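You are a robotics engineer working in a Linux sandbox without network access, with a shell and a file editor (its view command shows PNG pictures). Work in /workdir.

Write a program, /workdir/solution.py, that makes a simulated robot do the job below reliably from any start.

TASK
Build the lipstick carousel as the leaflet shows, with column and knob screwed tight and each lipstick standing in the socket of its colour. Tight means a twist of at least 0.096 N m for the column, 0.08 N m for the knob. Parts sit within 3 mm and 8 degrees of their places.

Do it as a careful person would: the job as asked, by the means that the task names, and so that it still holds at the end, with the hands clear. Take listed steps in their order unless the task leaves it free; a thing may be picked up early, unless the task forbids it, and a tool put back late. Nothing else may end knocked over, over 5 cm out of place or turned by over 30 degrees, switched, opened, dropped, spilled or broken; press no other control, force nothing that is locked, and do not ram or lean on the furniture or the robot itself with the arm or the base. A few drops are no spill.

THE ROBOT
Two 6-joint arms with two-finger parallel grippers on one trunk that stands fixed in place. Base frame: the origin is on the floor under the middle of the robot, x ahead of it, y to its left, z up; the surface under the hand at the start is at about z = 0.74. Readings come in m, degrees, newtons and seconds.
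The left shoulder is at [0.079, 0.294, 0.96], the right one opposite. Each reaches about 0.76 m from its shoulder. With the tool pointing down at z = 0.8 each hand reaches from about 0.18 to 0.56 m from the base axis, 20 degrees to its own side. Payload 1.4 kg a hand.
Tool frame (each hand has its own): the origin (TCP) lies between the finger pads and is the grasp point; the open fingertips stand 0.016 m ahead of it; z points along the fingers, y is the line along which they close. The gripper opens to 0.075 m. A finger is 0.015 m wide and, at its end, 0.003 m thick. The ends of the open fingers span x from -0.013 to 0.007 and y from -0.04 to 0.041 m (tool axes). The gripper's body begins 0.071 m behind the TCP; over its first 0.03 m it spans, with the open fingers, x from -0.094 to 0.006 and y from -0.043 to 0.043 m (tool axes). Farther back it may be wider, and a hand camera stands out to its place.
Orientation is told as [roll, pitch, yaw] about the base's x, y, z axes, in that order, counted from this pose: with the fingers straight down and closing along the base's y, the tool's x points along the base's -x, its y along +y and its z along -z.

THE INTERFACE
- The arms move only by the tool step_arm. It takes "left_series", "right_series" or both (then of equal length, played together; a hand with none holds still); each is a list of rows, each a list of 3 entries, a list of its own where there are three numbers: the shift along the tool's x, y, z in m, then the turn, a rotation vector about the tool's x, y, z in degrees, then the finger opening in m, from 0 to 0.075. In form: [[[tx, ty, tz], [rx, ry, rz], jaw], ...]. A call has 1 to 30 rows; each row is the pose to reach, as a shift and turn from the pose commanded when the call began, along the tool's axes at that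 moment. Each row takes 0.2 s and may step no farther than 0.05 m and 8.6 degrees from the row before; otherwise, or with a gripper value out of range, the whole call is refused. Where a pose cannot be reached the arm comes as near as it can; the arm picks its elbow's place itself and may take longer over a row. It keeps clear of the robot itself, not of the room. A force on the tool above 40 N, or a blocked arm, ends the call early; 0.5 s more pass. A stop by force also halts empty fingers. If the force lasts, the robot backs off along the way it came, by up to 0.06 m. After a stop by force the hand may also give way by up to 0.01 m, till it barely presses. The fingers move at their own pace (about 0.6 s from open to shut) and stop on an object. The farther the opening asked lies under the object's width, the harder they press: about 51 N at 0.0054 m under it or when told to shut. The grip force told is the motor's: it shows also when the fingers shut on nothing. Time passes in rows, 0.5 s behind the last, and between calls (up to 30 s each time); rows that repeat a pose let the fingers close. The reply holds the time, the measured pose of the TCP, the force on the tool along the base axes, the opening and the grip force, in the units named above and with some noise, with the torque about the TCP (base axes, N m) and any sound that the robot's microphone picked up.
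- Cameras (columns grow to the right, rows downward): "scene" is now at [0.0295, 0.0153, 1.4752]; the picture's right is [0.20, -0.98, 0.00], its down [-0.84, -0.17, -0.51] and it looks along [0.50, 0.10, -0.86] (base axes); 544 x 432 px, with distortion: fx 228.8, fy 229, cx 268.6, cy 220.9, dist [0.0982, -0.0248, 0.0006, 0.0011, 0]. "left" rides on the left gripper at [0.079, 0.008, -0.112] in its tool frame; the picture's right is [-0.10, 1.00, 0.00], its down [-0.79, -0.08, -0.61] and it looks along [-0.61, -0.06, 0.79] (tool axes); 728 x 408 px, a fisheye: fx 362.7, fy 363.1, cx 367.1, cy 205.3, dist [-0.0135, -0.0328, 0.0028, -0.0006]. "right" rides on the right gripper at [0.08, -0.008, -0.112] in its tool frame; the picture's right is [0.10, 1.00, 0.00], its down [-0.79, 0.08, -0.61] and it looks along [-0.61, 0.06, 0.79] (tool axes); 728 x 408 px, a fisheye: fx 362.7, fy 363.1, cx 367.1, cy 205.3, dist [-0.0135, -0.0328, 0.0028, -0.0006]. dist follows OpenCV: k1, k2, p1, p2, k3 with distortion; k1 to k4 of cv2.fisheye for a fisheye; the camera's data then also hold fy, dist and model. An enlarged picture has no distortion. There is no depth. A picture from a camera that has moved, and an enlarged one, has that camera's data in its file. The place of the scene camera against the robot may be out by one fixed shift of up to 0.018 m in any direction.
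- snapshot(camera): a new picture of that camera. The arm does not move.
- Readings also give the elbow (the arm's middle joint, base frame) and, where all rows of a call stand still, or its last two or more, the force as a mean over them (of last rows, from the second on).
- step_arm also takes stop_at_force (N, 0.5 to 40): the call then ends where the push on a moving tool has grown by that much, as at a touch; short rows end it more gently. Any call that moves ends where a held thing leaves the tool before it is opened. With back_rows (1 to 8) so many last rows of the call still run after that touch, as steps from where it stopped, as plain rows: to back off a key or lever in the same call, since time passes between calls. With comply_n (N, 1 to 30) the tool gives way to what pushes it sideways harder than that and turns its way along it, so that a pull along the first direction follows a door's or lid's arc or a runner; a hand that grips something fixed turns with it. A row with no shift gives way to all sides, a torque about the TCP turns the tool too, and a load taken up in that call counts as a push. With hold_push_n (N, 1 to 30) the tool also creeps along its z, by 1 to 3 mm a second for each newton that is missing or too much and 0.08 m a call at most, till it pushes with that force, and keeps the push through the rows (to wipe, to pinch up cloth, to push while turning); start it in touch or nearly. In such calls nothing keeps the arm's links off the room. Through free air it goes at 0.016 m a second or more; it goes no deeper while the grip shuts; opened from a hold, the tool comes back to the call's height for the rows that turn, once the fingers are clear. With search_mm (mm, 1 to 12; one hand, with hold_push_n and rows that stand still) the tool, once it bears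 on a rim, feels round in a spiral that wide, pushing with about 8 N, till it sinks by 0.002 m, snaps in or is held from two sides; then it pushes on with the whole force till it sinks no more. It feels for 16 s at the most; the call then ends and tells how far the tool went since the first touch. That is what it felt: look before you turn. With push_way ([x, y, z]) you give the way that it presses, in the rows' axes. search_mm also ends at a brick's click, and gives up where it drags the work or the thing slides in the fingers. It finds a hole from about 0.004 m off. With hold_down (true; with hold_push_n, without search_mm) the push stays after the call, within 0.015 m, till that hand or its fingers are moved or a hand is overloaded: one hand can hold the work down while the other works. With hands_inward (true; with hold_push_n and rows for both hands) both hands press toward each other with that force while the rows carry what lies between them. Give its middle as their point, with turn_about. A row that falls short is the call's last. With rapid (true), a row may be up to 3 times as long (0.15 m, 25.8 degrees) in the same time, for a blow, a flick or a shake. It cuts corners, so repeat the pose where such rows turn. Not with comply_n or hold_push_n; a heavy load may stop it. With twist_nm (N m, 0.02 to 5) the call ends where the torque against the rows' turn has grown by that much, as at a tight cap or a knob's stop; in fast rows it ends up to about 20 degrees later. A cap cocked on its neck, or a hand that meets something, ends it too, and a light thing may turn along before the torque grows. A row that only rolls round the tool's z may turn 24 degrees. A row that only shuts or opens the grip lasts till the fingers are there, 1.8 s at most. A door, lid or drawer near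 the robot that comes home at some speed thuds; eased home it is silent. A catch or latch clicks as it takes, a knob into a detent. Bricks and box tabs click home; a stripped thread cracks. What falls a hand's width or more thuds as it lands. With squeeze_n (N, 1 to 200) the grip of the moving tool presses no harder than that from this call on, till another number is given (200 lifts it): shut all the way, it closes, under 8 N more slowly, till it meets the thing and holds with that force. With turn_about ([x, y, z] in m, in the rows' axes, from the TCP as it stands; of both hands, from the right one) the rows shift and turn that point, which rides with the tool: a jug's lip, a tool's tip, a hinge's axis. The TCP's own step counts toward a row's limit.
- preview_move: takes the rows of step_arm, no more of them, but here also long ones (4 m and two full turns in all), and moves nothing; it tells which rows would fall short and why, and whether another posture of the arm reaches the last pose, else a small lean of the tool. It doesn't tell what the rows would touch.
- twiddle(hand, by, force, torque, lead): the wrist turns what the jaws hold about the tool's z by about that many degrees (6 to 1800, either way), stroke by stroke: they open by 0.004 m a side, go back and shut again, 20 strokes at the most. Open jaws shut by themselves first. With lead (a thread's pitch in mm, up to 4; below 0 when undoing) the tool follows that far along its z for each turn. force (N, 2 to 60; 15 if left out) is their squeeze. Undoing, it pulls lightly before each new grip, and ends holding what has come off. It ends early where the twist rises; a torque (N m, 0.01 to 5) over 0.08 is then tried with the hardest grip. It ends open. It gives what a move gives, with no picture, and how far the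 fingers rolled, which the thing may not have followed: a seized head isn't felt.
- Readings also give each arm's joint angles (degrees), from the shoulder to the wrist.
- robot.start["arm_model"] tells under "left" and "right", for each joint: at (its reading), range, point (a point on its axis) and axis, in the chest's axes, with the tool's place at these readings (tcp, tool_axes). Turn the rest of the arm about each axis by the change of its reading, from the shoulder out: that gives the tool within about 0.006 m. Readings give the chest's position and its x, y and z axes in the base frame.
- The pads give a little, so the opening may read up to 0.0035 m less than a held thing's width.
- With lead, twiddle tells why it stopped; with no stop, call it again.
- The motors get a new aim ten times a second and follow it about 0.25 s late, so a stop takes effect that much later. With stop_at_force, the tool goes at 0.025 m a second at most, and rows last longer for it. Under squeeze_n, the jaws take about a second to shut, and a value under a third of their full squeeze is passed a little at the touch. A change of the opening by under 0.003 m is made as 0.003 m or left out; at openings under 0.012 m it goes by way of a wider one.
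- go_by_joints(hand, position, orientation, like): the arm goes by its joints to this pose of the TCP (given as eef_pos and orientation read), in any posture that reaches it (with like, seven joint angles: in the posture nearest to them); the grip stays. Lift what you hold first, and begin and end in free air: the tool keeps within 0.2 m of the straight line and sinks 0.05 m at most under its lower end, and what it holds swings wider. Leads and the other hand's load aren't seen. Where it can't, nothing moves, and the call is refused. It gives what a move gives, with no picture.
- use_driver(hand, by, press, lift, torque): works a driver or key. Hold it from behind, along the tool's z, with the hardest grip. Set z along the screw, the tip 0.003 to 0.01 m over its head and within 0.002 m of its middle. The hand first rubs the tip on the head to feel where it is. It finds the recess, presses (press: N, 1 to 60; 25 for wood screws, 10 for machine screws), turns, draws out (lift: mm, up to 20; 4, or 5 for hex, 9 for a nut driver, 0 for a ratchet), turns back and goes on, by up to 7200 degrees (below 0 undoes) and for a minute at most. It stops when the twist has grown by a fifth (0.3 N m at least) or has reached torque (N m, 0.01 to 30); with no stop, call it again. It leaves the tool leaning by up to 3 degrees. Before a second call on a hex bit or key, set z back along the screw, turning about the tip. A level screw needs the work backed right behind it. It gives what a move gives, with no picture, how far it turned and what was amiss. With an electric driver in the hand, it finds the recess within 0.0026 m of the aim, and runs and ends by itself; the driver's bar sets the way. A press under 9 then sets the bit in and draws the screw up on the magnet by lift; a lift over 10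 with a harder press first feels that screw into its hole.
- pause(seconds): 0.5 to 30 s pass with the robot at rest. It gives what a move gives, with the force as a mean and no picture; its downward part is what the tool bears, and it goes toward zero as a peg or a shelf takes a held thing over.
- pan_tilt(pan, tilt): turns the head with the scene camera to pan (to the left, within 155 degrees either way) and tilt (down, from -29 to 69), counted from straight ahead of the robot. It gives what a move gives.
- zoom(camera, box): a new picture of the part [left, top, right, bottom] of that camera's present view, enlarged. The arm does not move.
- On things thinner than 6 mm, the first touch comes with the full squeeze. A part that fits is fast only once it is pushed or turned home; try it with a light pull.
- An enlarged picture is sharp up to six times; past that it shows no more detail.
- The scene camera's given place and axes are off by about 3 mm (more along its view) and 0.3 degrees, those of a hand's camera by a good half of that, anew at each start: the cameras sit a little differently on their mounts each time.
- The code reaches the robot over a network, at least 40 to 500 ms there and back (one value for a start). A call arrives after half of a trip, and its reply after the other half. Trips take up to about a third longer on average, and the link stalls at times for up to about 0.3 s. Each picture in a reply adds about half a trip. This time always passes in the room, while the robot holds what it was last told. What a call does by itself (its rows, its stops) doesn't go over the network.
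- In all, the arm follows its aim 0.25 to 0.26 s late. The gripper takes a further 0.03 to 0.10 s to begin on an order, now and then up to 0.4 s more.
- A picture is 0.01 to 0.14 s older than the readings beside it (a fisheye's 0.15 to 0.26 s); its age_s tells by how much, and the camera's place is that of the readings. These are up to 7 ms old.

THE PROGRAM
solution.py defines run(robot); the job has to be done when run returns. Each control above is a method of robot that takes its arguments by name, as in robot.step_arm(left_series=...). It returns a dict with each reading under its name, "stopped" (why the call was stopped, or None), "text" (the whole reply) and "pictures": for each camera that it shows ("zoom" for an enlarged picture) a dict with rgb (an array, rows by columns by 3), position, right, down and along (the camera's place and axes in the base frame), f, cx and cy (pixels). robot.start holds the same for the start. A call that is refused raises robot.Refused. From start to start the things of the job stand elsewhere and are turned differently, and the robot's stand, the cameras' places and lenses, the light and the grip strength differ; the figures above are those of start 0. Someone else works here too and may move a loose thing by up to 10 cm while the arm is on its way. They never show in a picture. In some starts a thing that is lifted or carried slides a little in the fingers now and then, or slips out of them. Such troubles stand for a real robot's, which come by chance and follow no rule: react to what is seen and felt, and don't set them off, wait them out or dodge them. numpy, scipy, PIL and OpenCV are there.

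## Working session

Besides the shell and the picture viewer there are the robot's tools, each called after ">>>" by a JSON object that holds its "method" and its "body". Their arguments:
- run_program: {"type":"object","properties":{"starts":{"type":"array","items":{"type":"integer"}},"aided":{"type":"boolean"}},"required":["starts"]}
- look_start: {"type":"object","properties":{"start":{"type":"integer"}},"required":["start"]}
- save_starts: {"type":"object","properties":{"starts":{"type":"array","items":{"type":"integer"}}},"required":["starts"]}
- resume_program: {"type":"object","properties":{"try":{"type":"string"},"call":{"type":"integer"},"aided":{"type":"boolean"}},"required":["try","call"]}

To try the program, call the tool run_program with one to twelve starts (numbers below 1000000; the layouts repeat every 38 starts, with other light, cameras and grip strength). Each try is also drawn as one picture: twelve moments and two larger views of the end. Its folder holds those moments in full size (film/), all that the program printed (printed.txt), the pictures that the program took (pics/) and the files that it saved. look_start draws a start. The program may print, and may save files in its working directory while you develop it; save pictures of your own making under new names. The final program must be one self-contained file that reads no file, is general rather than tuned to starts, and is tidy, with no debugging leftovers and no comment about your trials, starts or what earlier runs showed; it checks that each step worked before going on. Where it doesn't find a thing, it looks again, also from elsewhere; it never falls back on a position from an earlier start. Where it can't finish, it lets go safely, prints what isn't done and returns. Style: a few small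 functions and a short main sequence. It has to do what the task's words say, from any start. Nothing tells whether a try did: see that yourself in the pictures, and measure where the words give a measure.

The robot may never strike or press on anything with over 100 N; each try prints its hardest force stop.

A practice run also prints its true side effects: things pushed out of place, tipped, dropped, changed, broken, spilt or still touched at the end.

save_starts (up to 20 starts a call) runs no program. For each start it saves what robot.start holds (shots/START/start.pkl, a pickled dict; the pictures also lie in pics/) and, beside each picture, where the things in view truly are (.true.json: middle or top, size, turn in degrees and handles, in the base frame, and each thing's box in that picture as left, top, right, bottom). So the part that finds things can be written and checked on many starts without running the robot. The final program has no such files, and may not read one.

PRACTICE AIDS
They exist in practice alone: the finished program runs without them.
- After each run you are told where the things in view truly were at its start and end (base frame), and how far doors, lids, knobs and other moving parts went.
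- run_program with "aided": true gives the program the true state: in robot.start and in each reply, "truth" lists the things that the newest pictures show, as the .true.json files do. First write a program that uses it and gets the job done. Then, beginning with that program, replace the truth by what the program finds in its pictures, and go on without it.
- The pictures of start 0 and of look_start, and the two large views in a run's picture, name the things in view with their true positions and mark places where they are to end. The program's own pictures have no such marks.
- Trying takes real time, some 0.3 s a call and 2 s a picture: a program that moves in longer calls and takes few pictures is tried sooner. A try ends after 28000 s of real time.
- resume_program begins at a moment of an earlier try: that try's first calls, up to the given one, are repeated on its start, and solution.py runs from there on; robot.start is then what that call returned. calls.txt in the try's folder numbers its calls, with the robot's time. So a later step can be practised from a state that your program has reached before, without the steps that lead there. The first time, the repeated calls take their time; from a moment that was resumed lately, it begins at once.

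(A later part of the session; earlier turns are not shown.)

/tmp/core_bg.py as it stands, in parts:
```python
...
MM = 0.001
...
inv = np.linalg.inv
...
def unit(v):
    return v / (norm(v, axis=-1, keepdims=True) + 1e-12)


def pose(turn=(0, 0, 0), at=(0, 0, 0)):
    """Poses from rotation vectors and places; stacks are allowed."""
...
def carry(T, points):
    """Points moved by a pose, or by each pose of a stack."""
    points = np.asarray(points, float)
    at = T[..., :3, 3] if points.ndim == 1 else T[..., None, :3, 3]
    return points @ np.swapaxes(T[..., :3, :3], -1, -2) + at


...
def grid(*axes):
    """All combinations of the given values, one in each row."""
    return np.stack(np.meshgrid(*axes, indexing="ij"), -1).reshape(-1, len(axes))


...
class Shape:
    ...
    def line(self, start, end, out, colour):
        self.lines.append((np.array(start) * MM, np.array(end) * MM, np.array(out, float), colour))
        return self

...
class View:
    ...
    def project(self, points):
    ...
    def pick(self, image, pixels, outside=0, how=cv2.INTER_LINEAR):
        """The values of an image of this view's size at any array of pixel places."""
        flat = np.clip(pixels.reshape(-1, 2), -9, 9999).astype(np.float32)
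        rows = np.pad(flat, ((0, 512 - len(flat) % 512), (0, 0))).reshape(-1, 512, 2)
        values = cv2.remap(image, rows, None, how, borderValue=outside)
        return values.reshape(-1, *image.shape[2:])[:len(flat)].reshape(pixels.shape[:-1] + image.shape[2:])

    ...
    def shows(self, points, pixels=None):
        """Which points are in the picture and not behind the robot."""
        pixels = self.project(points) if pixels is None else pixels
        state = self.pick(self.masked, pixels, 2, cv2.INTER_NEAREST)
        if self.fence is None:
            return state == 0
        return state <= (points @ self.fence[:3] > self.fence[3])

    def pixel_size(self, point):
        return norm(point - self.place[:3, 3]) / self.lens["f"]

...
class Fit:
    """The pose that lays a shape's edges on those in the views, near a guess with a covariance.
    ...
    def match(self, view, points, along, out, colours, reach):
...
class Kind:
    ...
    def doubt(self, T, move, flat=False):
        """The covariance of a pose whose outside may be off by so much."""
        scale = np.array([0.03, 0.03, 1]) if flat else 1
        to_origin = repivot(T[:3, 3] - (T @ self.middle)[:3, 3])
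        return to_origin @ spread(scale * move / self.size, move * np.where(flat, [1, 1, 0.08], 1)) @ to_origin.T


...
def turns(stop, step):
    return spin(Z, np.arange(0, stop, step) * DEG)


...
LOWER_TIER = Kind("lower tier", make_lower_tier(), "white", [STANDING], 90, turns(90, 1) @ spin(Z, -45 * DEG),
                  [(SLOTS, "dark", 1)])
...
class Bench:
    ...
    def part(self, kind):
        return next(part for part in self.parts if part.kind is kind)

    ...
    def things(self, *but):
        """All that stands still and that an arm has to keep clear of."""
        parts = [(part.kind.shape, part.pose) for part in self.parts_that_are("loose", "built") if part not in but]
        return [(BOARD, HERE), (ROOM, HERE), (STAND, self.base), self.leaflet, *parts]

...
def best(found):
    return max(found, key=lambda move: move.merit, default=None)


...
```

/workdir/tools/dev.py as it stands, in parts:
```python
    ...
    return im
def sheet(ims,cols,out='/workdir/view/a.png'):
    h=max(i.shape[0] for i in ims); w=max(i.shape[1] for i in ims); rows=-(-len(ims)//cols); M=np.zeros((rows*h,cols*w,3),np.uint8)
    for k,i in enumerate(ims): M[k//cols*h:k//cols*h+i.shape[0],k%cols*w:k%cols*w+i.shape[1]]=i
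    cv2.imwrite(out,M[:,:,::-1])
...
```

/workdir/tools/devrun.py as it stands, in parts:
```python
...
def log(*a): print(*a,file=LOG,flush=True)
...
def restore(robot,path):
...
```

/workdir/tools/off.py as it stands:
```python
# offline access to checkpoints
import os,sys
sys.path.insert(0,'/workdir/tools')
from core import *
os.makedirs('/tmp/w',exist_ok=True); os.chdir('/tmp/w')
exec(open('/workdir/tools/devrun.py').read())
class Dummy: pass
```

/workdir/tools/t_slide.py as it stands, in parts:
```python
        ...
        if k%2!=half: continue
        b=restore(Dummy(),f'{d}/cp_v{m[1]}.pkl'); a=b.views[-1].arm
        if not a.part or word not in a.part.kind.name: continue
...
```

>>> {"method": "run_program", "body": {"starts": [20,21,22,23], "aided": true}}

```text
start 20: the program ran to its end; ended at 1518 s after 705 calls; force stops 0; side effects: none; picture: runs/039_start20/film.png
truly, at the start (base frame, m): bearing ring middle [0.39, 0.236, 0.756], turned 90.0 degrees; lower tier middle [0.505, 0.445, 0.767], turned -38.0 degrees; divider middle [0.528, 0.318, 0.782], turned 0.0 degrees; divider middle [0.528, 0.288, 0.782], turned 0.0 degrees; divider middle [0.528, 0.258, 0.782], turned 0.0 degrees; divider middle [0.528, 0.228, 0.782], turned 0.0 degrees; upper tier middle [0.525, -0.214, 0.764], turned -59.0 degrees; lipstick middle [0.617, 0.269, 0.75], turned -89.0 degrees; lipstick middle [0.505, -0.041, 0.788], turned 117.0 degrees; lipstick middle [0.365, -0.134, 0.776], turned -145.0 degrees; lipstick middle [0.495, 0.005, 0.788], turned 44.0 degrees; lipstick middle [0.471, 0.246, 0.788], turned 130.0 degrees; column middle [0.444, 0.036, 0.764], turned -48.0 degrees; knob middle [0.445, -0.03, 0.766], turned -127.0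 degrees; carousel foot middle [0.48, 0.14, 0.785], turned -90.0 degrees; carousel board middle [0.48, 0.14, 0.752], turned -90.0 degrees
truly, at the end (base frame, m): lower tier middle [0.481, 0.139, 0.791], turned -71.0 degrees; divider middle [0.524, 0.154, 0.811], turned 19.0 degrees; divider middle [0.498, 0.097, 0.811], turned -71.0 degrees; divider middle [0.468, 0.183, 0.811], turned -71.0 degrees; divider middle [0.438, 0.122, 0.811], turned 19.0 degrees; upper tier middle [0.481, 0.141, 0.87], turned -101.0 degrees; lipstick middle [0.44, 0.148, 0.899], turned -11.0 degrees; lipstick middle [0.461, 0.104, 0.899], turned 98.0 degrees; lipstick middle [0.51, 0.11, 0.899], turned -57.0 degrees; lipstick middle [0.519, 0.158, 0.899], turned 63.0 degrees; lipstick middle [0.476, 0.183, 0.899], turned -114.0 degrees; column middle [0.481, 0.14, 0.851], turned 167.0 degrees; knob middle [0.481, 0.14, 0.897], turned -139.0 degrees; carousel foot middle [0.481, 0.14, 0.785], turned -92.0 degrees; carousel board middle [0.48, 0.14, 0.752], turned -90.0 degrees
done ['divider [17.0,-43.0,59.0] t6', 'divider [-13.0,43.0,59.0] t6', 'divider [-43.0,-18.0,59.0] t6'] foot [1.0,0.0]

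start 21: the program ran to its end; ended at 1781 s after 724 calls; force stops 0; side effects: none; picture: runs/039_start21/film.png
truly, at the start (base frame, m): bearing ring middle [0.305, 0.279, 0.756], turned -96.0 degrees; lower tier middle [0.306, 0.495, 0.767], turned 51.0 degrees; divider middle [0.428, 0.318, 0.782], turned 0.0 degrees; divider middle [0.428, 0.288, 0.782], turned 0.0 degrees; divider middle [0.428, 0.258, 0.782], turned 0.0 degrees; divider middle [0.428, 0.228, 0.782], turned 0.0 degrees; upper tier middle [0.411, -0.199, 0.764], turned -162.0 degrees; lipstick middle [0.372, 0.278, 0.788], turned -149.0 degrees; lipstick middle [0.516, 0.256, 0.75], turned 89.0 degrees; lipstick middle [0.248, -0.111, 0.776], turned -46.0 degrees; lipstick middle [0.388, 0.032, 0.788], turned -90.0 degrees; lipstick middle [0.477, 0.001, 0.788], turned 127.0 degrees; column middle [0.362, -0.024, 0.764], turned 5.0 degrees; knob middle [0.292, -0.043, 0.766], turned -97.0 degrees; carousel foot middle [0.38, 0.14, 0.785], turned -90.0 degrees; carousel board middle [0.38, 0.14, 0.752], turned -90.0 degrees
truly, at the end (base frame, m): lower tier middle [0.381, 0.141, 0.791], turned -71.0 degrees; divider middle [0.366, 0.185, 0.811], turned -71.0 degrees; divider middle [0.424, 0.156, 0.811], turned 20.0 degrees; divider middle [0.396, 0.098, 0.811], turned -71.0 degrees; divider middle [0.339, 0.123, 0.811], turned 19.0 degrees; upper tier middle [0.38, 0.142, 0.87], turned 165.0 degrees; lipstick middle [0.391, 0.183, 0.899], turned -143.0 degrees; lipstick middle [0.345, 0.164, 0.899], turned 147.0 degrees; lipstick middle [0.348, 0.115, 0.899], turned -34.0 degrees; lipstick middle [0.395, 0.103, 0.899], turned -7.0 degrees; lipstick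 middle [0.422, 0.144, 0.899], turned 100.0 degrees; column middle [0.38, 0.141, 0.851], turned 25.0 degrees; knob middle [0.38, 0.141, 0.897], turned -72.0 degrees; carousel foot middle [0.38, 0.141, 0.785], turned -91.0 degrees; carousel board middle [0.38, 0.14, 0.752], turned -90.0 degrees
done ['divider [-41.0,-18.0,59.0] t6'] foot [0.0,1.0]

start 22: the program ran to its end; ended at 1608 s after 759 calls; force stops 0; side effects: none; picture: runs/039_start22/film.png
truly, at the start (base frame, m): bearing ring middle [0.375, 0.215, 0.754], turned 74.0 degrees; lower tier middle [0.399, 0.455, 0.767], turned 58.0 degrees; divider middle [0.528, 0.318, 0.782], turned 0.0 degrees; divider middle [0.528, 0.288, 0.782], turned 0.0 degrees; divider middle [0.528, 0.258, 0.782], turned 0.0 degrees; divider middle [0.528, 0.228, 0.782], turned 0.0 degrees; upper tier middle [0.543, -0.211, 0.764], turned -70.0 degrees; lipstick middle [0.617, 0.066, 0.75], turned -87.0 degrees; lipstick middle [0.434, 0.01, 0.788], turned -130.0 degrees; lipstick middle [0.483, -0.081, 0.788], turned -119.0 degrees; lipstick middle [0.569, 0.167, 0.788], turned -135.0 degrees; lipstick middle [0.618, -0.061, 0.75], turned -115.0 degrees; column middle [0.426, -0.036, 0.764], turned -131.0 degrees; knob middle [0.327, -0.028, 0.754], turned 19.0 degrees; carousel foot middle [0.48, 0.14, 0.785], turned -90.0 degrees; carousel board middle [0.48, 0.14, 0.752], turned -90.0 degrees
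truly, at the end (base frame, m): lower tier middle [0.481, 0.14, 0.791], turned -72.0 degrees; divider middle [0.525, 0.155, 0.811], turned 18.0 degrees; divider middle [0.496, 0.097, 0.811], turned -72.0 degrees; divider middle [0.467, 0.183, 0.811], turned -72.0 degrees; divider middle [0.438, 0.126, 0.811], turned 18.0 degrees; upper tier middle [0.48, 0.14, 0.87], turned -42.0 degrees; lipstick middle [0.452, 0.108, 0.899], turned -67.0 degrees; lipstick middle [0.501, 0.104, 0.899], turned -79.0 degrees; lipstick middle [0.521, 0.149, 0.899], turned -108.0 degrees; lipstick middle [0.484, 0.182, 0.899], turned -132.0 degrees; lipstick middle [0.442, 0.157, 0.899], turned -157.0 degrees; column middle [0.481, 0.14, 0.851], turned -153.0 degrees; knob middle [0.481, 0.14, 0.897], turned 68.0 degrees; carousel foot middle [0.481, 0.14, 0.785], turned -91.0 degrees; carousel board middle [0.48, 0.14, 0.752], turned -90.0 degrees
done OK foot [1.0,0.0]

start 23: the program ran to its end; ended at 1480 s after 650 calls; force stops 0; side effects: none; picture: runs/039_start23/film.png
truly, at the start (base frame, m): bearing ring middle [0.284, 0.278, 0.756], turned 9.0 degrees; lower tier middle [0.392, 0.427, 0.767], turned 167.0 degrees; divider middle [0.428, 0.268, 0.782], turned 0.0 degrees; divider middle [0.428, 0.238, 0.782], turned 0.0 degrees; divider middle [0.428, 0.208, 0.782], turned 0.0 degrees; divider middle [0.428, 0.178, 0.782], turned 0.0 degrees; upper tier middle [0.423, -0.258, 0.764], turned 67.0 degrees; lipstick middle [0.359, -0.028, 0.788], turned 70.0 degrees; lipstick middle [0.468, 0.045, 0.788], turned -8.0 degrees; lipstick middle [0.446, -0.122, 0.788], turned -90.0 degrees; lipstick middle [0.378, -0.107, 0.788], turned 33.0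 degrees; lipstick middle [0.517, 0.102, 0.75], turned 87.0 degrees; column middle [0.303, 0.186, 0.764], turned -32.0 degrees; knob middle [0.303, -0.068, 0.766], turned 135.0 degrees; carousel foot middle [0.38, 0.09, 0.785], turned -90.0 degrees; carousel board middle [0.38, 0.09, 0.752], turned -90.0 degrees
truly, at the end (base frame, m): lower tier middle [0.379, 0.09, 0.791], turned 19.0 degrees; divider middle [0.394, 0.047, 0.811], turned -71.0 degrees; divider middle [0.423, 0.108, 0.811], turned 19.0 degrees; divider middle [0.365, 0.134, 0.811], turned -71.0 degrees; divider middle [0.336, 0.075, 0.811], turned 19.0 degrees; upper tier middle [0.379, 0.09, 0.87], turned 16.0 degrees; lipstick middle [0.391, 0.049, 0.899], turned 39.0 degrees; lipstick middle [0.421, 0.089, 0.899], turned 22.0 degrees; lipstick middle [0.394, 0.129, 0.899], turned -106.0 degrees; lipstick middle [0.346, 0.115, 0.899], turned 60.0 degrees; lipstick middle [0.344, 0.066, 0.899], turned 70.0 degrees; column middle [0.38, 0.09, 0.851], turned 97.0 degrees; knob middle [0.38, 0.09, 0.897], turned 64.0 degrees; carousel foot middle [0.38, 0.09, 0.785], turned -91.0 degrees; carousel board middle [0.38, 0.09, 0.752], turned -90.0 degrees
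done ['divider [43.0,18.0,59.0] t6'] foot [0.0,0.0]
```

```bash
cd /workdir; python tools/sum.py 039; cat view/plansim_bg.txt | cut -c1-200
```

```text
== 039_start20 ## DONE 704 1512.3 | 16 takes 0 short ', 'divider [-43.0,-18.0,59.0] t6'] foot [1.0,0.0]
 # 0 build_in bearing ring call 15
   aside column
 # 2 build_in divider call 129
   TRUTH call 160 divider at [-43,-20,59] t6 off 4
 # 4 build_in column call 268
   dabs [1.3,2.8,3.2,6.6] [0.1,-1.3,1.3]
 # 6 build_in upper tier call 357
   dabs [2,0.9,0.4,1.8,0.8,5.6] [0.4,0.1,-0]
 # 8 screw knob call 427
   TRUTH call 518 divider at [-12,43,59] t6 off 5
== 039_start21 ## DONE 723 1772.6 | 17 takes 0 short e ['divider [-41.0,-18.0,59.0] t6'] foot [0.0,1.0]
 # 1 build_in lower tier call 74
   stopped 83 row 8 (left hand): the held thing left the tool
 !! put call 83: the left arm was stopped in row 8 (left hand): the held thing left the tool; the commanded pose is now the measured one
   TRUTH call 89 lower tier at [-51,314,15] t0 off 91
 found call 96 [('lower ','l','[-51,314,15]',0,1)]
 # 4 build_in column call 263
   TRUTH call 277 column at [2,-2,131] t2 off 4
   dabs [1.8,3.6,4.9,2.1,3.5,2.8,2.1,4,2.1,2] [0,0,0]
   enter False [0.3,-1,0.1,-0,0.6,4.2] [-1,-2,2]
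   dabs [2.2,3.9,5.1,2.9,3,4.2,2.4,7.3] [-2.9,-0.4,2.2]
 # 5 screw column call 344
   TRUTH call 397 divider at [-18,44,59] t6 off 4
 # 6 build_in upper tier call 397
   TRUTH call 401 divider at [-42,-17,59] t4 off 4
 # 7 build_in knob call 424
   stopped 431 row 6 (left hand): the held thing left the tool
 !! take call 431: the left arm was stopped in row 6 (left hand): the held thing left the tool; the commanded pose is now the measured one
   TRUTH call 437 knob at [-86,-183,14] t0 off 33
 found call 444 [('knob','l','[-86,-183,14]',0,1)]
== 039_start22 ## DONE 758 1602.0 | 19 takes 0 short done OK foot [1.0,0.0]
 # 0 build_in bearing ring call 15
   aside red lipstick
   aside purple lipstick
 # 7 build_in knob call 425
   dabs [1.5,1.8,1.8,2.3,2,3.9] [-2.3,-1.3,1.5]
== 039_start23 ## DONE 649 1475.0 | 15 takes 0 short one ['divider [43.0,18.0,59.0] t6'] foot [0.0,0.0]
 # 0 build_in bearing ring call 15
   aside brown lipstick
 # 4 build_in column call 263
   TRUTH call 296 divider at [43,18,59] t6 off 4
1 OK cpu 70 <aside colR-2.7 <aside redR-3.3 oraL-3.5 purL-3.9 | takes 19
2 OK cpu 40 redR-2.8 <aside purR-3.2 | takes 16
3 OK cpu 32 colL-3.3 <aside | takes 15
4 OK cpu 54 colR-2.9 oraR-3.3 purL-3.2 | takes 17
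5 OK cpu 77 colR-3.4 pinR-3.2 purL-2.9 | takes 17
6 OK cpu 33 broR-3.2 | takes 15
7 OK cpu 48 broR-2.8 | takes 15
8 OK cpu 35 purR-5.0 | takes 15
9 OK cpu 55 purL-5.6 <aside knoL-4.1 broR-3.1 | takes 17
10 OK cpu 58 colL-2.8 knoR-4.5 pinR-2.8 | takes 16
11 OK cpu 43 colL-3.9 <aside knoL-2.5 <aside pinR-2.9 | takes 17
12 OK cpu 56 broL-3.6 <aside colL-2.8 oraR-3.5 pinR-2.8 | takes 18
13 OK cpu 74 redL-3.5 <aside colR-3.0 knoR-4.2 pinR-3.4 broR-3.9 | takes 19
14 OK cpu 39 pinR-3.5 purR-3.5 | takes 16
15 OK cpu 21  | takes 14
16 OK cpu 67 <aside knoL-4.4 | takes 16
3:11 OK cpu 22  | takes 14
8:11 OK cpu 30 purR-6.6 | takes 15
12:11 OK cpu 60 broL-4.5 <aside colL-3.9 oraR-5.0 pinR-3.3 | takes 17
6:2 OK cpu 27  | takes 14
9:2 OK cpu 61 purL-4.2 <aside knoR-4.7 broR-2.8 | takes 17
14:5 OK cpu 51 pinR-3.0 purR-3.5 broL-3.5 | takes 17
```

View /workdir/runs/039_start20/film.png

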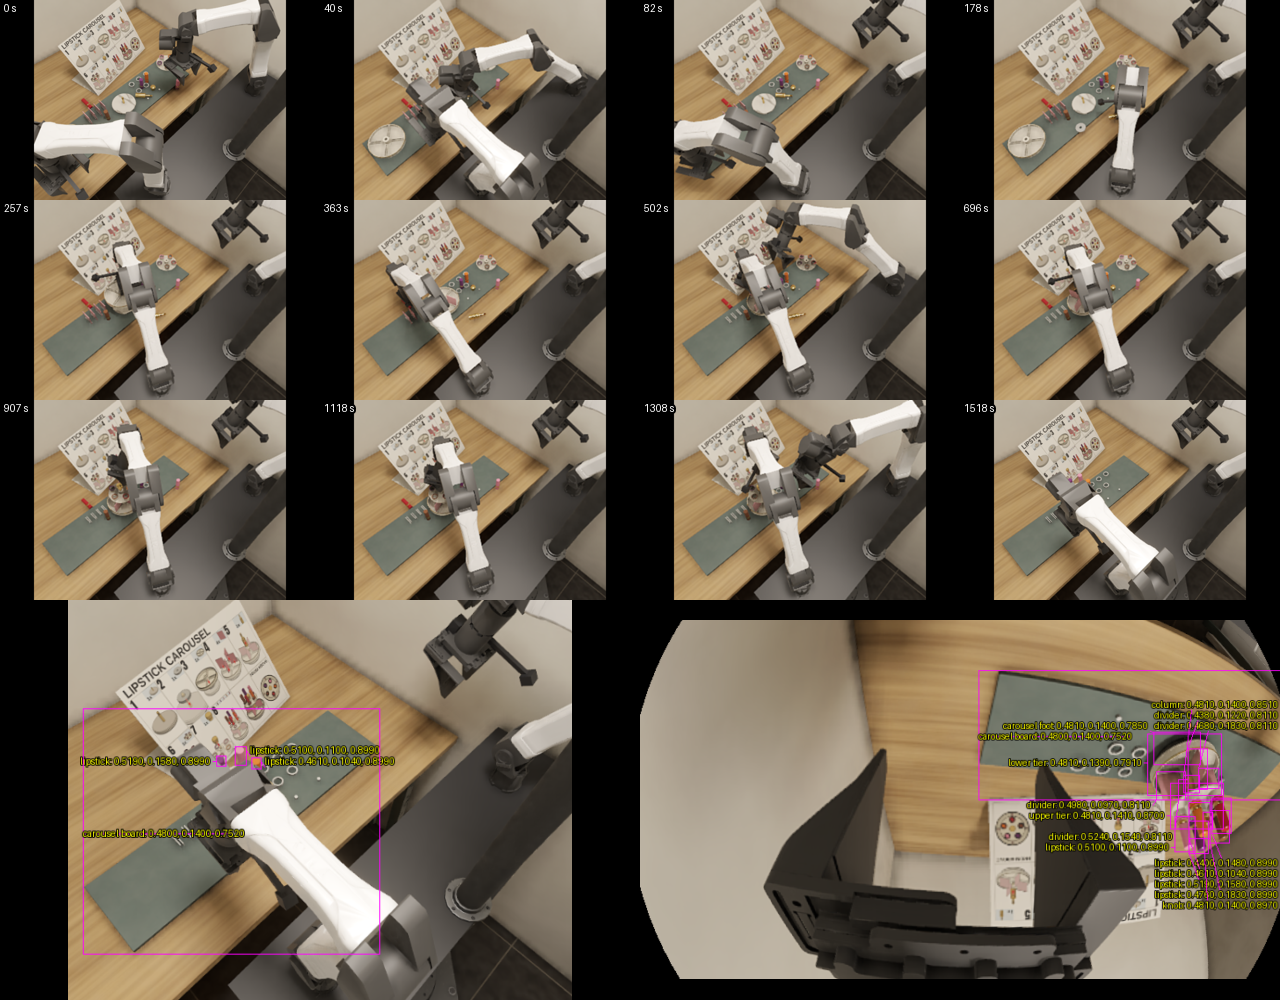

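```bash
cd /workdir; for d in runs/039_*; do echo $d; grep -h "twists\|sockets\|screwed" $d/log.txt | cut -c1-210; done
```

```text
runs/039_start20
   twists [0.06, -0.04, 0.0, 0.03, 0.05, 0.07, 0.01] squeeze 40
   twists [0.12, 0.34] squeeze 40
   screwed r tier[0.0,-1.0,39.0]y-69t0 r tier[45.0,-354.0,12.0]y-59t0 column[0.0,0.0,99.0]y169t0 knob[-35.0,-170.0,14.0]y-127t0 l foot[0.0,0.0,33.0]y-91t0
   twists [0.04, 0.06, 0.06, -0.02, 0.04, 0.02, 0.01, 0.05, 0.06, 0.03, 0.12, 0.06, 0.05, 0.0, 0.18, 0.17, 0.64] squeeze 40
   screwed r tier[1.0,-1.0,39.0]y-71t0 r tier[1.0,0.0,118.0]y-98t0 column[1.0,0.0,99.0]y167t0 knob[1.0,0.0,145.0]y-139t0 l foot[1.0,0.0,33.0]y-92t0
   sockets {'red': 2, 'orange': 3, 'pink': 4, 'purple': 0, 'brown': 1}
runs/039_start21
   twists [0.07, -0.02, 0.04, 0.08, 0.02, 0.06, 0.03] squeeze 40
   twists [0.13, 0.24] squeeze 40
   screwed r tier[1.0,1.0,39.0]y-70t0 r tier[31.0,-339.0,12.0]y-162t0 column[0.0,1.0,99.0]y25t0 knob[-88.0,-183.0,14.0]y-97t0 l foot[0.0,1.0,33.0]y-91t0
   twists [0.05, 0.0, 0.12, 0.07, 0.03, 0.06, 0.02, 0.03, 0.06, 0.04, 0.15, 0.18, 0.41] squeeze 40
   screwed r tier[1.0,1.0,39.0]y-71t0 r tier[0.0,1.0,118.0]y161t0 column[0.0,1.0,99.0]y25t0 knob[0.0,1.0,145.0]y-73t0 l foot[0.0,1.0,33.0]y-91t0
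   sockets {'red': 1, 'orange': 2, 'pink': 3, 'purple': 4, 'brown': 0}
runs/039_start22
   twists [0.0, 0.03, 0.05, 0.03, 0.09, 0.02, 0.04, 0.02] squeeze 40
   twists [0.13, 0.33] squeeze 40
   screwed r tier[0.0,0.0,39.0]y-71t0 r tier[63.0,-351.0,12.0]y-70t0 column[0.0,0.0,99.0]y-153t0 knob[-153.0,-168.0,2.0]y19t180 l foot[0.0,0.0,33.0]y-90t0
   twists [0.01, 0.03, 0.06, -0.02, 0.01, 0.05, 0.01, 0.05, -0.01, 0.02, 0.01, 0.04, 0.03, 0.02, 0.28, 0.16, 0.19] squeeze 40
   screwed r tier[1.0,0.0,39.0]y-72t0 r tier[1.0,-1.0,118.0]y-44t0 column[1.0,0.0,99.0]y-153t0 knob[1.0,0.0,145.0]y68t0 l foot[1.0,0.0,33.0]y-91t0
   sockets {'red': 3, 'orange': 4, 'pink': 0, 'purple': 1, 'brown': 2}
runs/039_start23
   twists [0.02, 0.08, 0.03, 0.04, 0.07, 0.02, 0.02] squeeze 40
   twists [0.17, 0.39] squeeze 40
   screwed r tier[-1.0,0.0,39.0]y19t0 r tier[43.0,-348.0,12.0]y67t0 column[0.0,0.0,99.0]y98t0 knob[-77.0,-158.0,14.0]y134t0 l foot[0.0,0.0,33.0]y-90t0
   twists [-0.02, 0.04, 0.04, 0.01, 0.05, 0.08, 0.06, 0.02, 0.04, 0.12, 0.2, 0.24, 0.5] squeeze 40
   screwed r tier[-1.0,0.0,39.0]y19t0 r tier[0.0,1.0,118.0]y18t0 column[0.0,0.0,99.0]y97t0 knob[0.0,0.0,145.0]y64t0 l foot[0.0,0.0,33.0]y-91t0
   sockets {'red': 4, 'orange': 0, 'pink': 1, 'purple': 2, 'brown': 3}
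```

>>> {"method": "run_program", "body": {"starts": [76,77,78,79], "aided": true}}

```text
start 76: the program ran to its end; ended at 1714 s after 749 calls; force stops 0; side effects: none; picture: runs/040_start76/film.png
truly, at the start (base frame, m): bearing ring middle [0.535, 0.135, 0.754], turned -80.0 degrees; lower tier middle [0.428, 0.431, 0.767], turned -25.0 degrees; divider middle [0.478, 0.268, 0.782], turned 0.0 degrees; divider middle [0.478, 0.238, 0.782], turned 0.0 degrees; divider middle [0.478, 0.208, 0.782], turned 0.0 degrees; divider middle [0.478, 0.178, 0.782], turned 0.0 degrees; upper tier middle [0.515, -0.241, 0.764], turned 117.0 degrees; lipstick middle [0.377, -0.006, 0.788], turned -14.0 degrees; lipstick middle [0.571, 0.204, 0.75], turned -91.0 degrees; lipstick middle [0.349, -0.188, 0.788], turned 6.0 degrees; lipstick middle [0.412, 0.291, 0.788], turned -166.0 degrees; lipstick middle [0.576, -0.065, 0.75], turned -92.0 degrees; column middle [0.389, 0.181, 0.764], turned 48.0 degrees; knob middle [0.359, -0.072, 0.766], turned 25.0 degrees; carousel foot middle [0.43, 0.09, 0.785], turned -90.0 degrees; carousel board middle [0.43, 0.09, 0.752], turned -90.0 degrees
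truly, at the end (base frame, m): lower tier middle [0.431, 0.09, 0.791], turned -69.0 degrees; divider middle [0.45, 0.047, 0.811], turned -69.0 degrees; divider middle [0.474, 0.107, 0.811], turned 21.0 degrees; divider middle [0.387, 0.074, 0.811], turned 21.0 degrees; divider middle [0.412, 0.132, 0.811], turned -69.0 degrees; upper tier middle [0.43, 0.089, 0.87], turned 161.0 degrees; lipstick middle [0.444, 0.129, 0.899], turned 15.0 degrees; lipstick middle [0.397, 0.115, 0.899], turned -13.0 degrees; lipstick middle [0.396, 0.066, 0.899], turned 46.0 degrees; lipstick middle [0.442, 0.049, 0.899], turned -123.0 degrees; lipstick middle [0.473, 0.089, 0.899], turned -99.0 degrees; column middle [0.43, 0.09, 0.851], turned 169.0 degrees; knob middle [0.43, 0.09, 0.897], turned 0.0 degrees; carousel foot middle [0.43, 0.09, 0.785], turned -91.0 degrees; carousel board middle [0.43, 0.09, 0.752], turned -90.0 degrees
done ['divider [20.0,-43.0,59.0] t6', 'divider [44.0,17.0,59.0] t0', 'divider [-18.0,42.0,59.0] t6'] foot [0.0,0.0]

start 77: the program ran to its end; ended at 1751 s after 823 calls; force stops 0; side effects: none; picture: runs/040_start77/film.png
truly, at the start (base frame, m): bearing ring middle [0.375, 0.17, 0.754], turned 102.0 degrees; lower tier middle [0.538, 0.354, 0.767], turned 13.0 degrees; divider middle [0.528, 0.218, 0.782], turned 0.0 degrees; divider middle [0.528, 0.188, 0.782], turned 0.0 degrees; divider middle [0.528, 0.158, 0.782], turned 0.0 degrees; divider middle [0.528, 0.128, 0.782], turned 0.0 degrees; upper tier middle [0.541, -0.288, 0.764], turned 119.0 degrees; lipstick middle [0.333, -0.041, 0.75], turned 88.0 degrees; lipstick middle [0.618, 0.175, 0.75], turned 90.0 degrees; lipstick middle [0.428, -0.194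, 0.788], turned 2.0 degrees; lipstick middle [0.617, 0.121, 0.75], turned -101.0 degrees; lipstick middle [0.568, 0.037, 0.788], turned -105.0 degrees; column middle [0.461, -0.056, 0.765], turned 135.0 degrees; knob middle [0.515, -0.111, 0.766], turned 45.0 degrees; carousel foot middle [0.48, 0.04, 0.785], turned -90.0 degrees; carousel board middle [0.48, 0.04, 0.752], turned -90.0 degrees
truly, at the end (base frame, m): lower tier middle [0.478, 0.039, 0.791], turned -82.0 degrees; divider middle [0.485, -0.006, 0.811], turned -83.0 degrees; divider middle [0.524, 0.046, 0.811], turned 8.0 degrees; divider middle [0.472, 0.085, 0.811], turned -82.0 degrees; divider middle [0.433, 0.033, 0.811], turned 8.0 degrees; upper tier middle [0.479, 0.039, 0.87], turned 95.0 degrees; lipstick middle [0.521, 0.043, 0.899], turned -163.0 degrees; lipstick middle [0.488, 0.081, 0.899], turned 37.0 degrees; lipstick middle [0.443, 0.061, 0.899], turned -64.0 degrees; lipstick middle [0.447, 0.012, 0.899], turned -51.0 degrees; lipstick middle [0.495, 0.001, 0.899], turned -105.0 degrees; column middle [0.479, 0.039, 0.851], turned -164.0 degrees; knob middle [0.479, 0.039, 0.897], turned 37.0 degrees; carousel foot middle [0.479, 0.039, 0.785], turned -92.0 degrees; carousel board middle [0.48, 0.04, 0.752], turned -90.0 degrees
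done OK foot [-1.0,-1.0]

start 78: the program ran to its end; ended at 1623 s after 744 calls; force stops 0; side effects: none; picture: runs/040_start78/film.png
truly, at the start (base frame, m): bearing ring middle [0.345, 0.178, 0.756], turned 113.0 degrees; lower tier middle [0.345, 0.36, 0.767], turned 58.0 degrees; divider middle [0.428, 0.218, 0.782], turned 0.0 degrees; divider middle [0.428, 0.188, 0.782], turned 0.0 degrees; divider middle [0.428, 0.158, 0.782], turned 0.0 degrees; divider middle [0.428, 0.128, 0.782], turned 0.0 degrees; upper tier middle [0.489, -0.28, 0.763], turned -44.0 degrees; lipstick middle [0.231, 0.077, 0.75], turned 93.0 degrees; lipstick middle [0.469, -0.021, 0.788], turned 167.0 degrees; lipstick middle [0.255, -0.161, 0.776], turned 131.0 degrees; lipstick middle [0.516, -0.098, 0.75], turned -90.0 degrees; lipstick middle [0.385, -0.155, 0.788], turned -32.0 degrees; column middle [0.295, -0.083, 0.764], turned 3.0 degrees; knob middle [0.335, -0.131, 0.766], turned -178.0 degrees; carousel foot middle [0.38, 0.04, 0.785], turned -90.0 degrees; carousel board middle [0.38, 0.04, 0.752], turned -90.0 degrees
truly, at the end (base frame, m): lower tier middle [0.382, 0.041, 0.791], turned 19.0 degrees; divider middle [0.397, -0.003, 0.811], turned -71.0 degrees; divider middle [0.425, 0.056, 0.811], turned 19.0 degrees; divider middle [0.367, 0.085, 0.811], turned -71.0 degrees; divider middle [0.338, 0.026, 0.811], turned 19.0 degrees; upper tier middle [0.382, 0.041, 0.87], turned 21.0 degrees; lipstick middle [0.397, 0.002, 0.899], turned -122.0 degrees; lipstick middle [0.423, 0.043, 0.899], turned 118.0 degrees; lipstick middle [0.392, 0.082, 0.899], turned -137.0 degrees; lipstick middle [0.347, 0.063, 0.899], turned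 -48.0 degrees; lipstick middle [0.349, 0.015, 0.899], turned 21.0 degrees; column middle [0.382, 0.041, 0.851], turned -74.0 degrees; knob middle [0.382, 0.041, 0.897], turned 141.0 degrees; carousel foot middle [0.382, 0.041, 0.785], turned -91.0 degrees; carousel board middle [0.38, 0.04, 0.752], turned -90.0 degrees
done OK foot [2.0,1.0]

start 79: the program ran to its end; ended at 1463 s after 640 calls; force stops 0; side effects: none; picture: runs/040_start79/film.png
truly, at the start (base frame, m): bearing ring middle [0.283, 0.253, 0.756], turned -141.0 degrees; lower tier middle [0.43, 0.462, 0.767], turned 106.0 degrees; divider middle [0.428, 0.318, 0.782], turned 0.0 degrees; divider middle [0.428, 0.288, 0.782], turned 0.0 degrees; divider middle [0.428, 0.258, 0.782], turned 0.0 degrees; divider middle [0.428, 0.228, 0.782], turned 0.0 degrees; upper tier middle [0.413, -0.179, 0.764], turned -54.0 degrees; lipstick middle [0.362, -0.024, 0.788], turned -8.0 degrees; lipstick middle [0.287, -0.016, 0.788], turned -167.0 degrees; lipstick middle [0.269, -0.134, 0.776], turned -121.0 degrees; lipstick middle [0.326, -0.007, 0.788], turned -9.0 degrees; lipstick middle [0.409, -0.006, 0.788], turned 1.0 degrees; column middle [0.285, 0.032, 0.764], turned -58.0 degrees; knob middle [0.411, -0.055, 0.766], turned 96.0 degrees; carousel foot middle [0.38, 0.14, 0.785], turned -90.0 degrees; carousel board middle [0.38, 0.14, 0.752], turned -90.0 degrees
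truly, at the end (base frame, m): lower tier middle [0.381, 0.14, 0.791], turned 19.0 degrees; divider middle [0.425, 0.152, 0.811], turned 19.0 degrees; divider middle [0.395, 0.097, 0.811], turned -71.0 degrees; divider middle [0.366, 0.183, 0.811], turned -71.0 degrees; divider middle [0.337, 0.125, 0.811], turned 19.0 degrees; upper tier middle [0.38, 0.14, 0.87], turned -44.0 degrees; lipstick middle [0.35, 0.11, 0.899], turned -68.0 degrees; lipstick middle [0.399, 0.103, 0.899], turned 141.0 degrees; lipstick middle [0.421, 0.147, 0.899], turned -43.0 degrees; lipstick middle [0.386, 0.181, 0.899], turned -31.0 degrees; lipstick middle [0.343, 0.159, 0.899], turned -42.0 degrees; column middle [0.38, 0.14, 0.851], turned -152.0 degrees; knob middle [0.38, 0.14, 0.897], turned 124.0 degrees; carousel foot middle [0.38, 0.14, 0.785], turned -91.0 degrees; carousel board middle [0.38, 0.14, 0.752], turned -90.0 degrees
truly, parts that move: bathroom door turns from 0 (shut) to 100 (open) degrees: 0 at the start, 0 to 0 on the way, 0 at the end
done ['divider [45.0,12.0,59.0] t6'] foot [0.0,0.0]
```

```bash
cd /workdir; python tools/sum.py 040; for d in runs/039_* runs/040_*; do echo -n "$d put/check tilts: "; awk '/^## 2 /{f=1} /^## 4 /{f=0} f&&/let go/{g=1} /^## 3 /{printf "| "; c=1} f&&/^   part/&&(g||c){printf "%s ", $NF; g=0}' $d/log.txt; cut -c1-120 $d/printed.txt; done
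```

```text
== 040_start76 ## DONE 748 1707.0 | 17 takes 0 short 0', 'divider [-18.0,42.0,59.0] t6'] foot [0.0,0.0]
 # 0 build_in bearing ring call 15
   aside column
   grip 125 [-0.2,-6.2,-0,4.4,-0.5,1.4] 0.60/83 rl ([3.5,-0.7,-1.9],5.9,2)
 # 5 screw column call 341
   TRUTH call 393 divider at [20,-42,59] t6 off 6
 # 6 build_in upper tier call 393
   TRUTH call 397 divider at [-18,42,59] t6 off 4
 # 10 build_in red lipstick call 546
   TRUTH call 550 divider at [44,17,59] t0 off 5
== 040_start77 ## DONE 822 1744.5 | 21 takes 0 short done OK foot [-1.0,-1.0]
 # 0 build_in bearing ring call 15
   aside brown lipstick
   aside column
   grip 116 [0.4,-3.5,-0,4.3,0.9,-2.1] 0.84/79 lr ([3.3,1.4,-2.4],3.7,0)
   dabs [1.8,2.3,2.1,3.1,1.9,1.8,6] [-4.4,-1,0]
 # 4 build_in column call 309
 !! call 313 gone: column ([4.1,-50.9,0.5],90,90)
   TRUTH call 313 column at [-153,-370,0] t90 off 51
   part 313 [-0,0,26.5,-21.3,73.7,-0.2] 0.75 r ([1.7,17,0.3],90,90)
 !! take call 313: things have moved
 !! take call 316: things have moved
 # 7 build_in knob call 442
   TRUTH call 446 divider at [8,-44,59] t0 off 4
   TRUTH call 446 divider at [45,8,59] t0 off 4
   TRUTH call 446 divider at [-7,45,59] t0 off 4
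 # 8 screw knob call 471
   TRUTH call 475 divider at [8,-45,59] t1 off 4
   TRUTH call 475 divider at [-45,-7,59] t0 off 4
   TRUTH call 581 divider at [44,5,59] t0 off 6
   TRUTH call 581 divider at [-47,-7,59] t0 off 6
== 040_start78 ## DONE 743 1616.6 | 16 takes 0 short done OK foot [2.0,1.0]
 # 0 build_in bearing ring call 15
   aside red lipstick
 # 4 build_in column call 270
   dabs [2.7,3.2,3.4,3.1,3.2,3.2,3.2,3.6,3,3.1] [0,0,0]
   enter False [0.1,0.6,0.4,0.7,-2.7,3] [-2,0,2]
 # 7 build_in knob call 418
   dabs [1.6,2.5,1.4,2.5,2.4,2.6,2,2.4,2.5,1.1] [0,0,0]
   enter False [-0,-0.3,-0.1,1.9,-2.6,0.9] [2,-2,9]
== 040_start79 ## DONE 639 1456.8 | 15 takes 0 short one ['divider [45.0,12.0,59.0] t6'] foot [0.0,0.0]
 # 0 build_in bearing ring call 16
   aside column
 # 6 build_in upper tier call 350
   TRUTH call 354 divider at [42,17,59] t6 off 4
 # 8 screw knob call 409
   TRUTH call 413 divider at [45,12,59] t6 off 4
runs/039_start20 put/check tilts: 6) 0) 0) 0) | 6) 0) 0) 0) done ['divider [17.0,-43.0,59.0] t6', 'divider [-13.0,43.0,59.0] t6', 'divider [-43.0,-18.0,59.0] t6'] foot [1.0,0.0]
runs/039_start21 put/check tilts: 0) 0) 0) 0) | 0) 0) 0) 0) done ['divider [-41.0,-18.0,59.0] t6'] foot [0.0,1.0]
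runs/039_start22 put/check tilts: 0) 0) 0) 0) | 0) 0) 0) 0) done OK foot [1.0,0.0]
runs/039_start23 put/check tilts: 6) 2) 0) 0) | 0) 0) 6) 0) done ['divider [43.0,18.0,59.0] t6'] foot [0.0,0.0]
runs/040_start76 put/check tilts: 5) 0) 6) 0) | 6) 0) 6) 0) done ['divider [20.0,-43.0,59.0] t6', 'divider [44.0,17.0,59.0] t0', 'divider [-18.0,42.0,59.0] t6'] foot [0.0,0.0]
runs/040_start77 put/check tilts: 0) 0) 0) 0) | 0) 0) 0) 0) done OK foot [-1.0,-1.0]
runs/040_start78 put/check tilts: 1) 0) 0) 0) | 0) 0) 0) 0) done OK foot [2.0,1.0]
runs/040_start79 put/check tilts: 0) 0) 0) 6) | 0) 0) 0) 6) done ['divider [45.0,12.0,59.0] t6'] foot [0.0,0.0]
```

View /workdir/runs/040_start76/film.png

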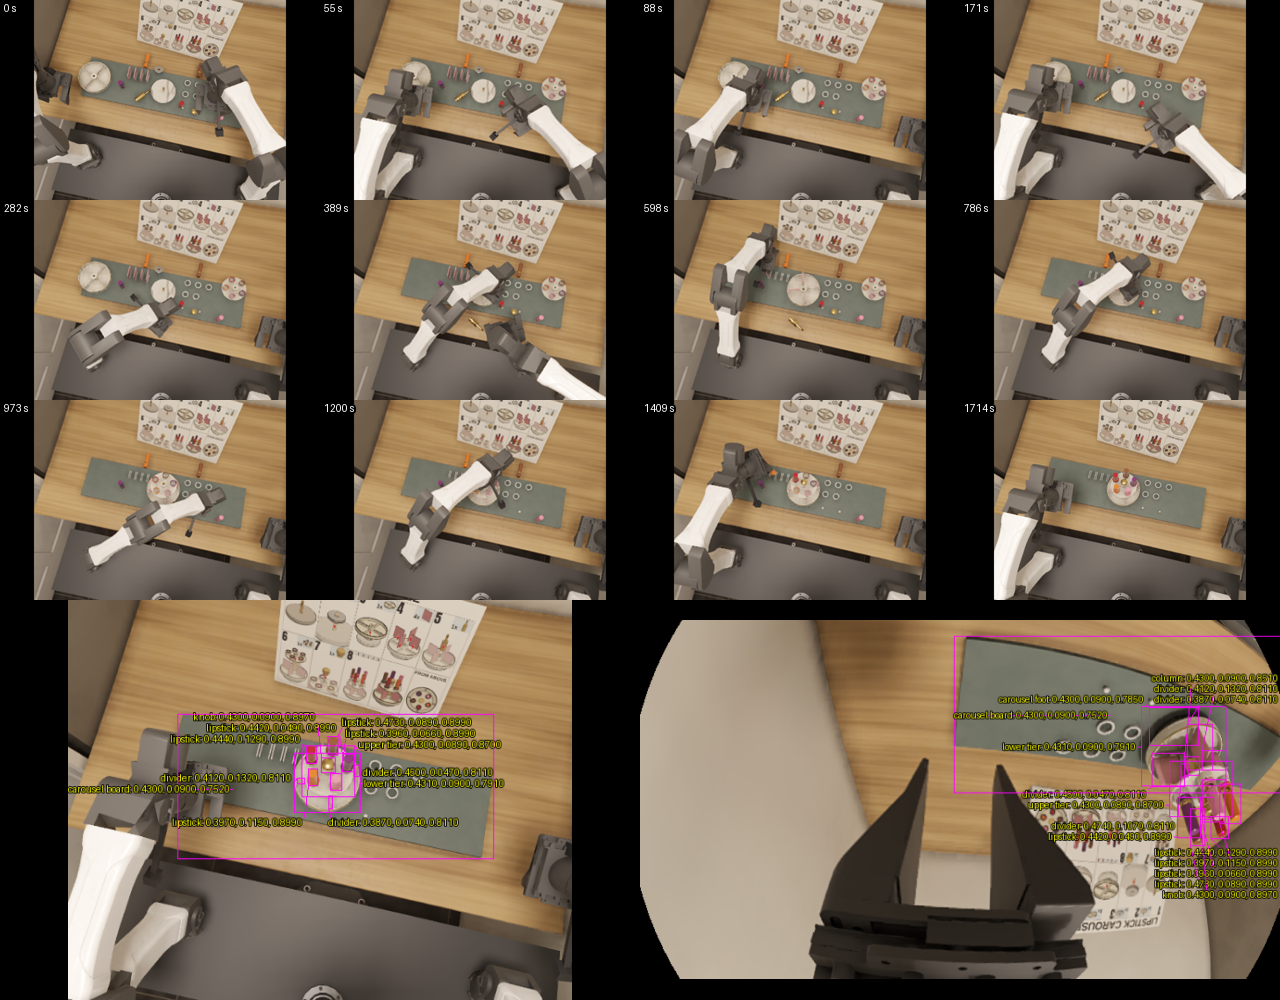

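```bash
cd /workdir; export PYTHONPATH=$PYTHONPATH:/workdir/tools OMP_NUM_THREADS=1; cat > tools/t_slot.py <<'EOF'
from off import *
import glob,re
acc=[];best=[]
for d in sorted(glob.glob('/workdir/runs/039_*')+glob.glob('/workdir/runs/040_*')+glob.glob('/workdir/runs/038_*')):
    step=None
    for l in open(d+'/log.txt'):
        if l.startswith('## '): step=l.split()[1]
        m=re.match(r'   part (\d+) (\S+) (\S+) (\w+) ',l)
        if not m or step!='1': continue
        b=restore(Dummy(),f'{d}/cp_v{m[1]}.pkl'); P=b.part(LOWER_TIER)
        for v in b.views:
            f=Fit(LOWER_TIER.shape,P.pose,LOWER_TIER.doubt(P.pose,1.5*MM),[v],b.things(P),3*MM)
            if f.share<.7: continue
            for R in turns(360,90):
                T=f.pose@R; g=grid(np.arange(-12,12,.1),np.arange(5,85,.1))[:,::-1]*MM
                pts=carry(T,np.column_stack([g,np.full(len(g),14.9*MM)]))
                if v.shows(pts[::50]).mean()<.98: continue
                img=v.pick(v.rgb,v.project(pts),how=cv2.INTER_CUBIC).reshape(240,800,3).astype(float)
                e=unit(carry(inv(T),v.place[:3,3])-[.045,0,.015]); best.append((v.pixel_size(pts[0])/MM,e,img/np.percentile(img,90)*220))
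print(len(best))
rows=[]
for name,sel in (('from outside',lambda e:e[0]>.2),('from inside',lambda e:e[0]<-.2),('across/above',lambda e:abs(e[0])<.2)):
    L=[x[2] for x in best if sel(x[1]) and x[0]<.7]; print(name,len(L))
    if L:
        im=np.clip((np.mean(L,0)-110)*2,0,255).astype(np.uint8)[...,::-1].copy()
        for r in range(10,85,5): cv2.line(im,((r-5)*10,0),((r-5)*10,15),(0,0,255),1); cv2.putText(im,str(r),((r-5)*10-8,30),0,.4,(0,0,255))
        rows.append(im)
cv2.imwrite('/workdir/view/a.png',np.vstack(rows))
EOF
python tools/t_slot.py
```

```text
78
from outside 3
from inside 0
across/above 36
```

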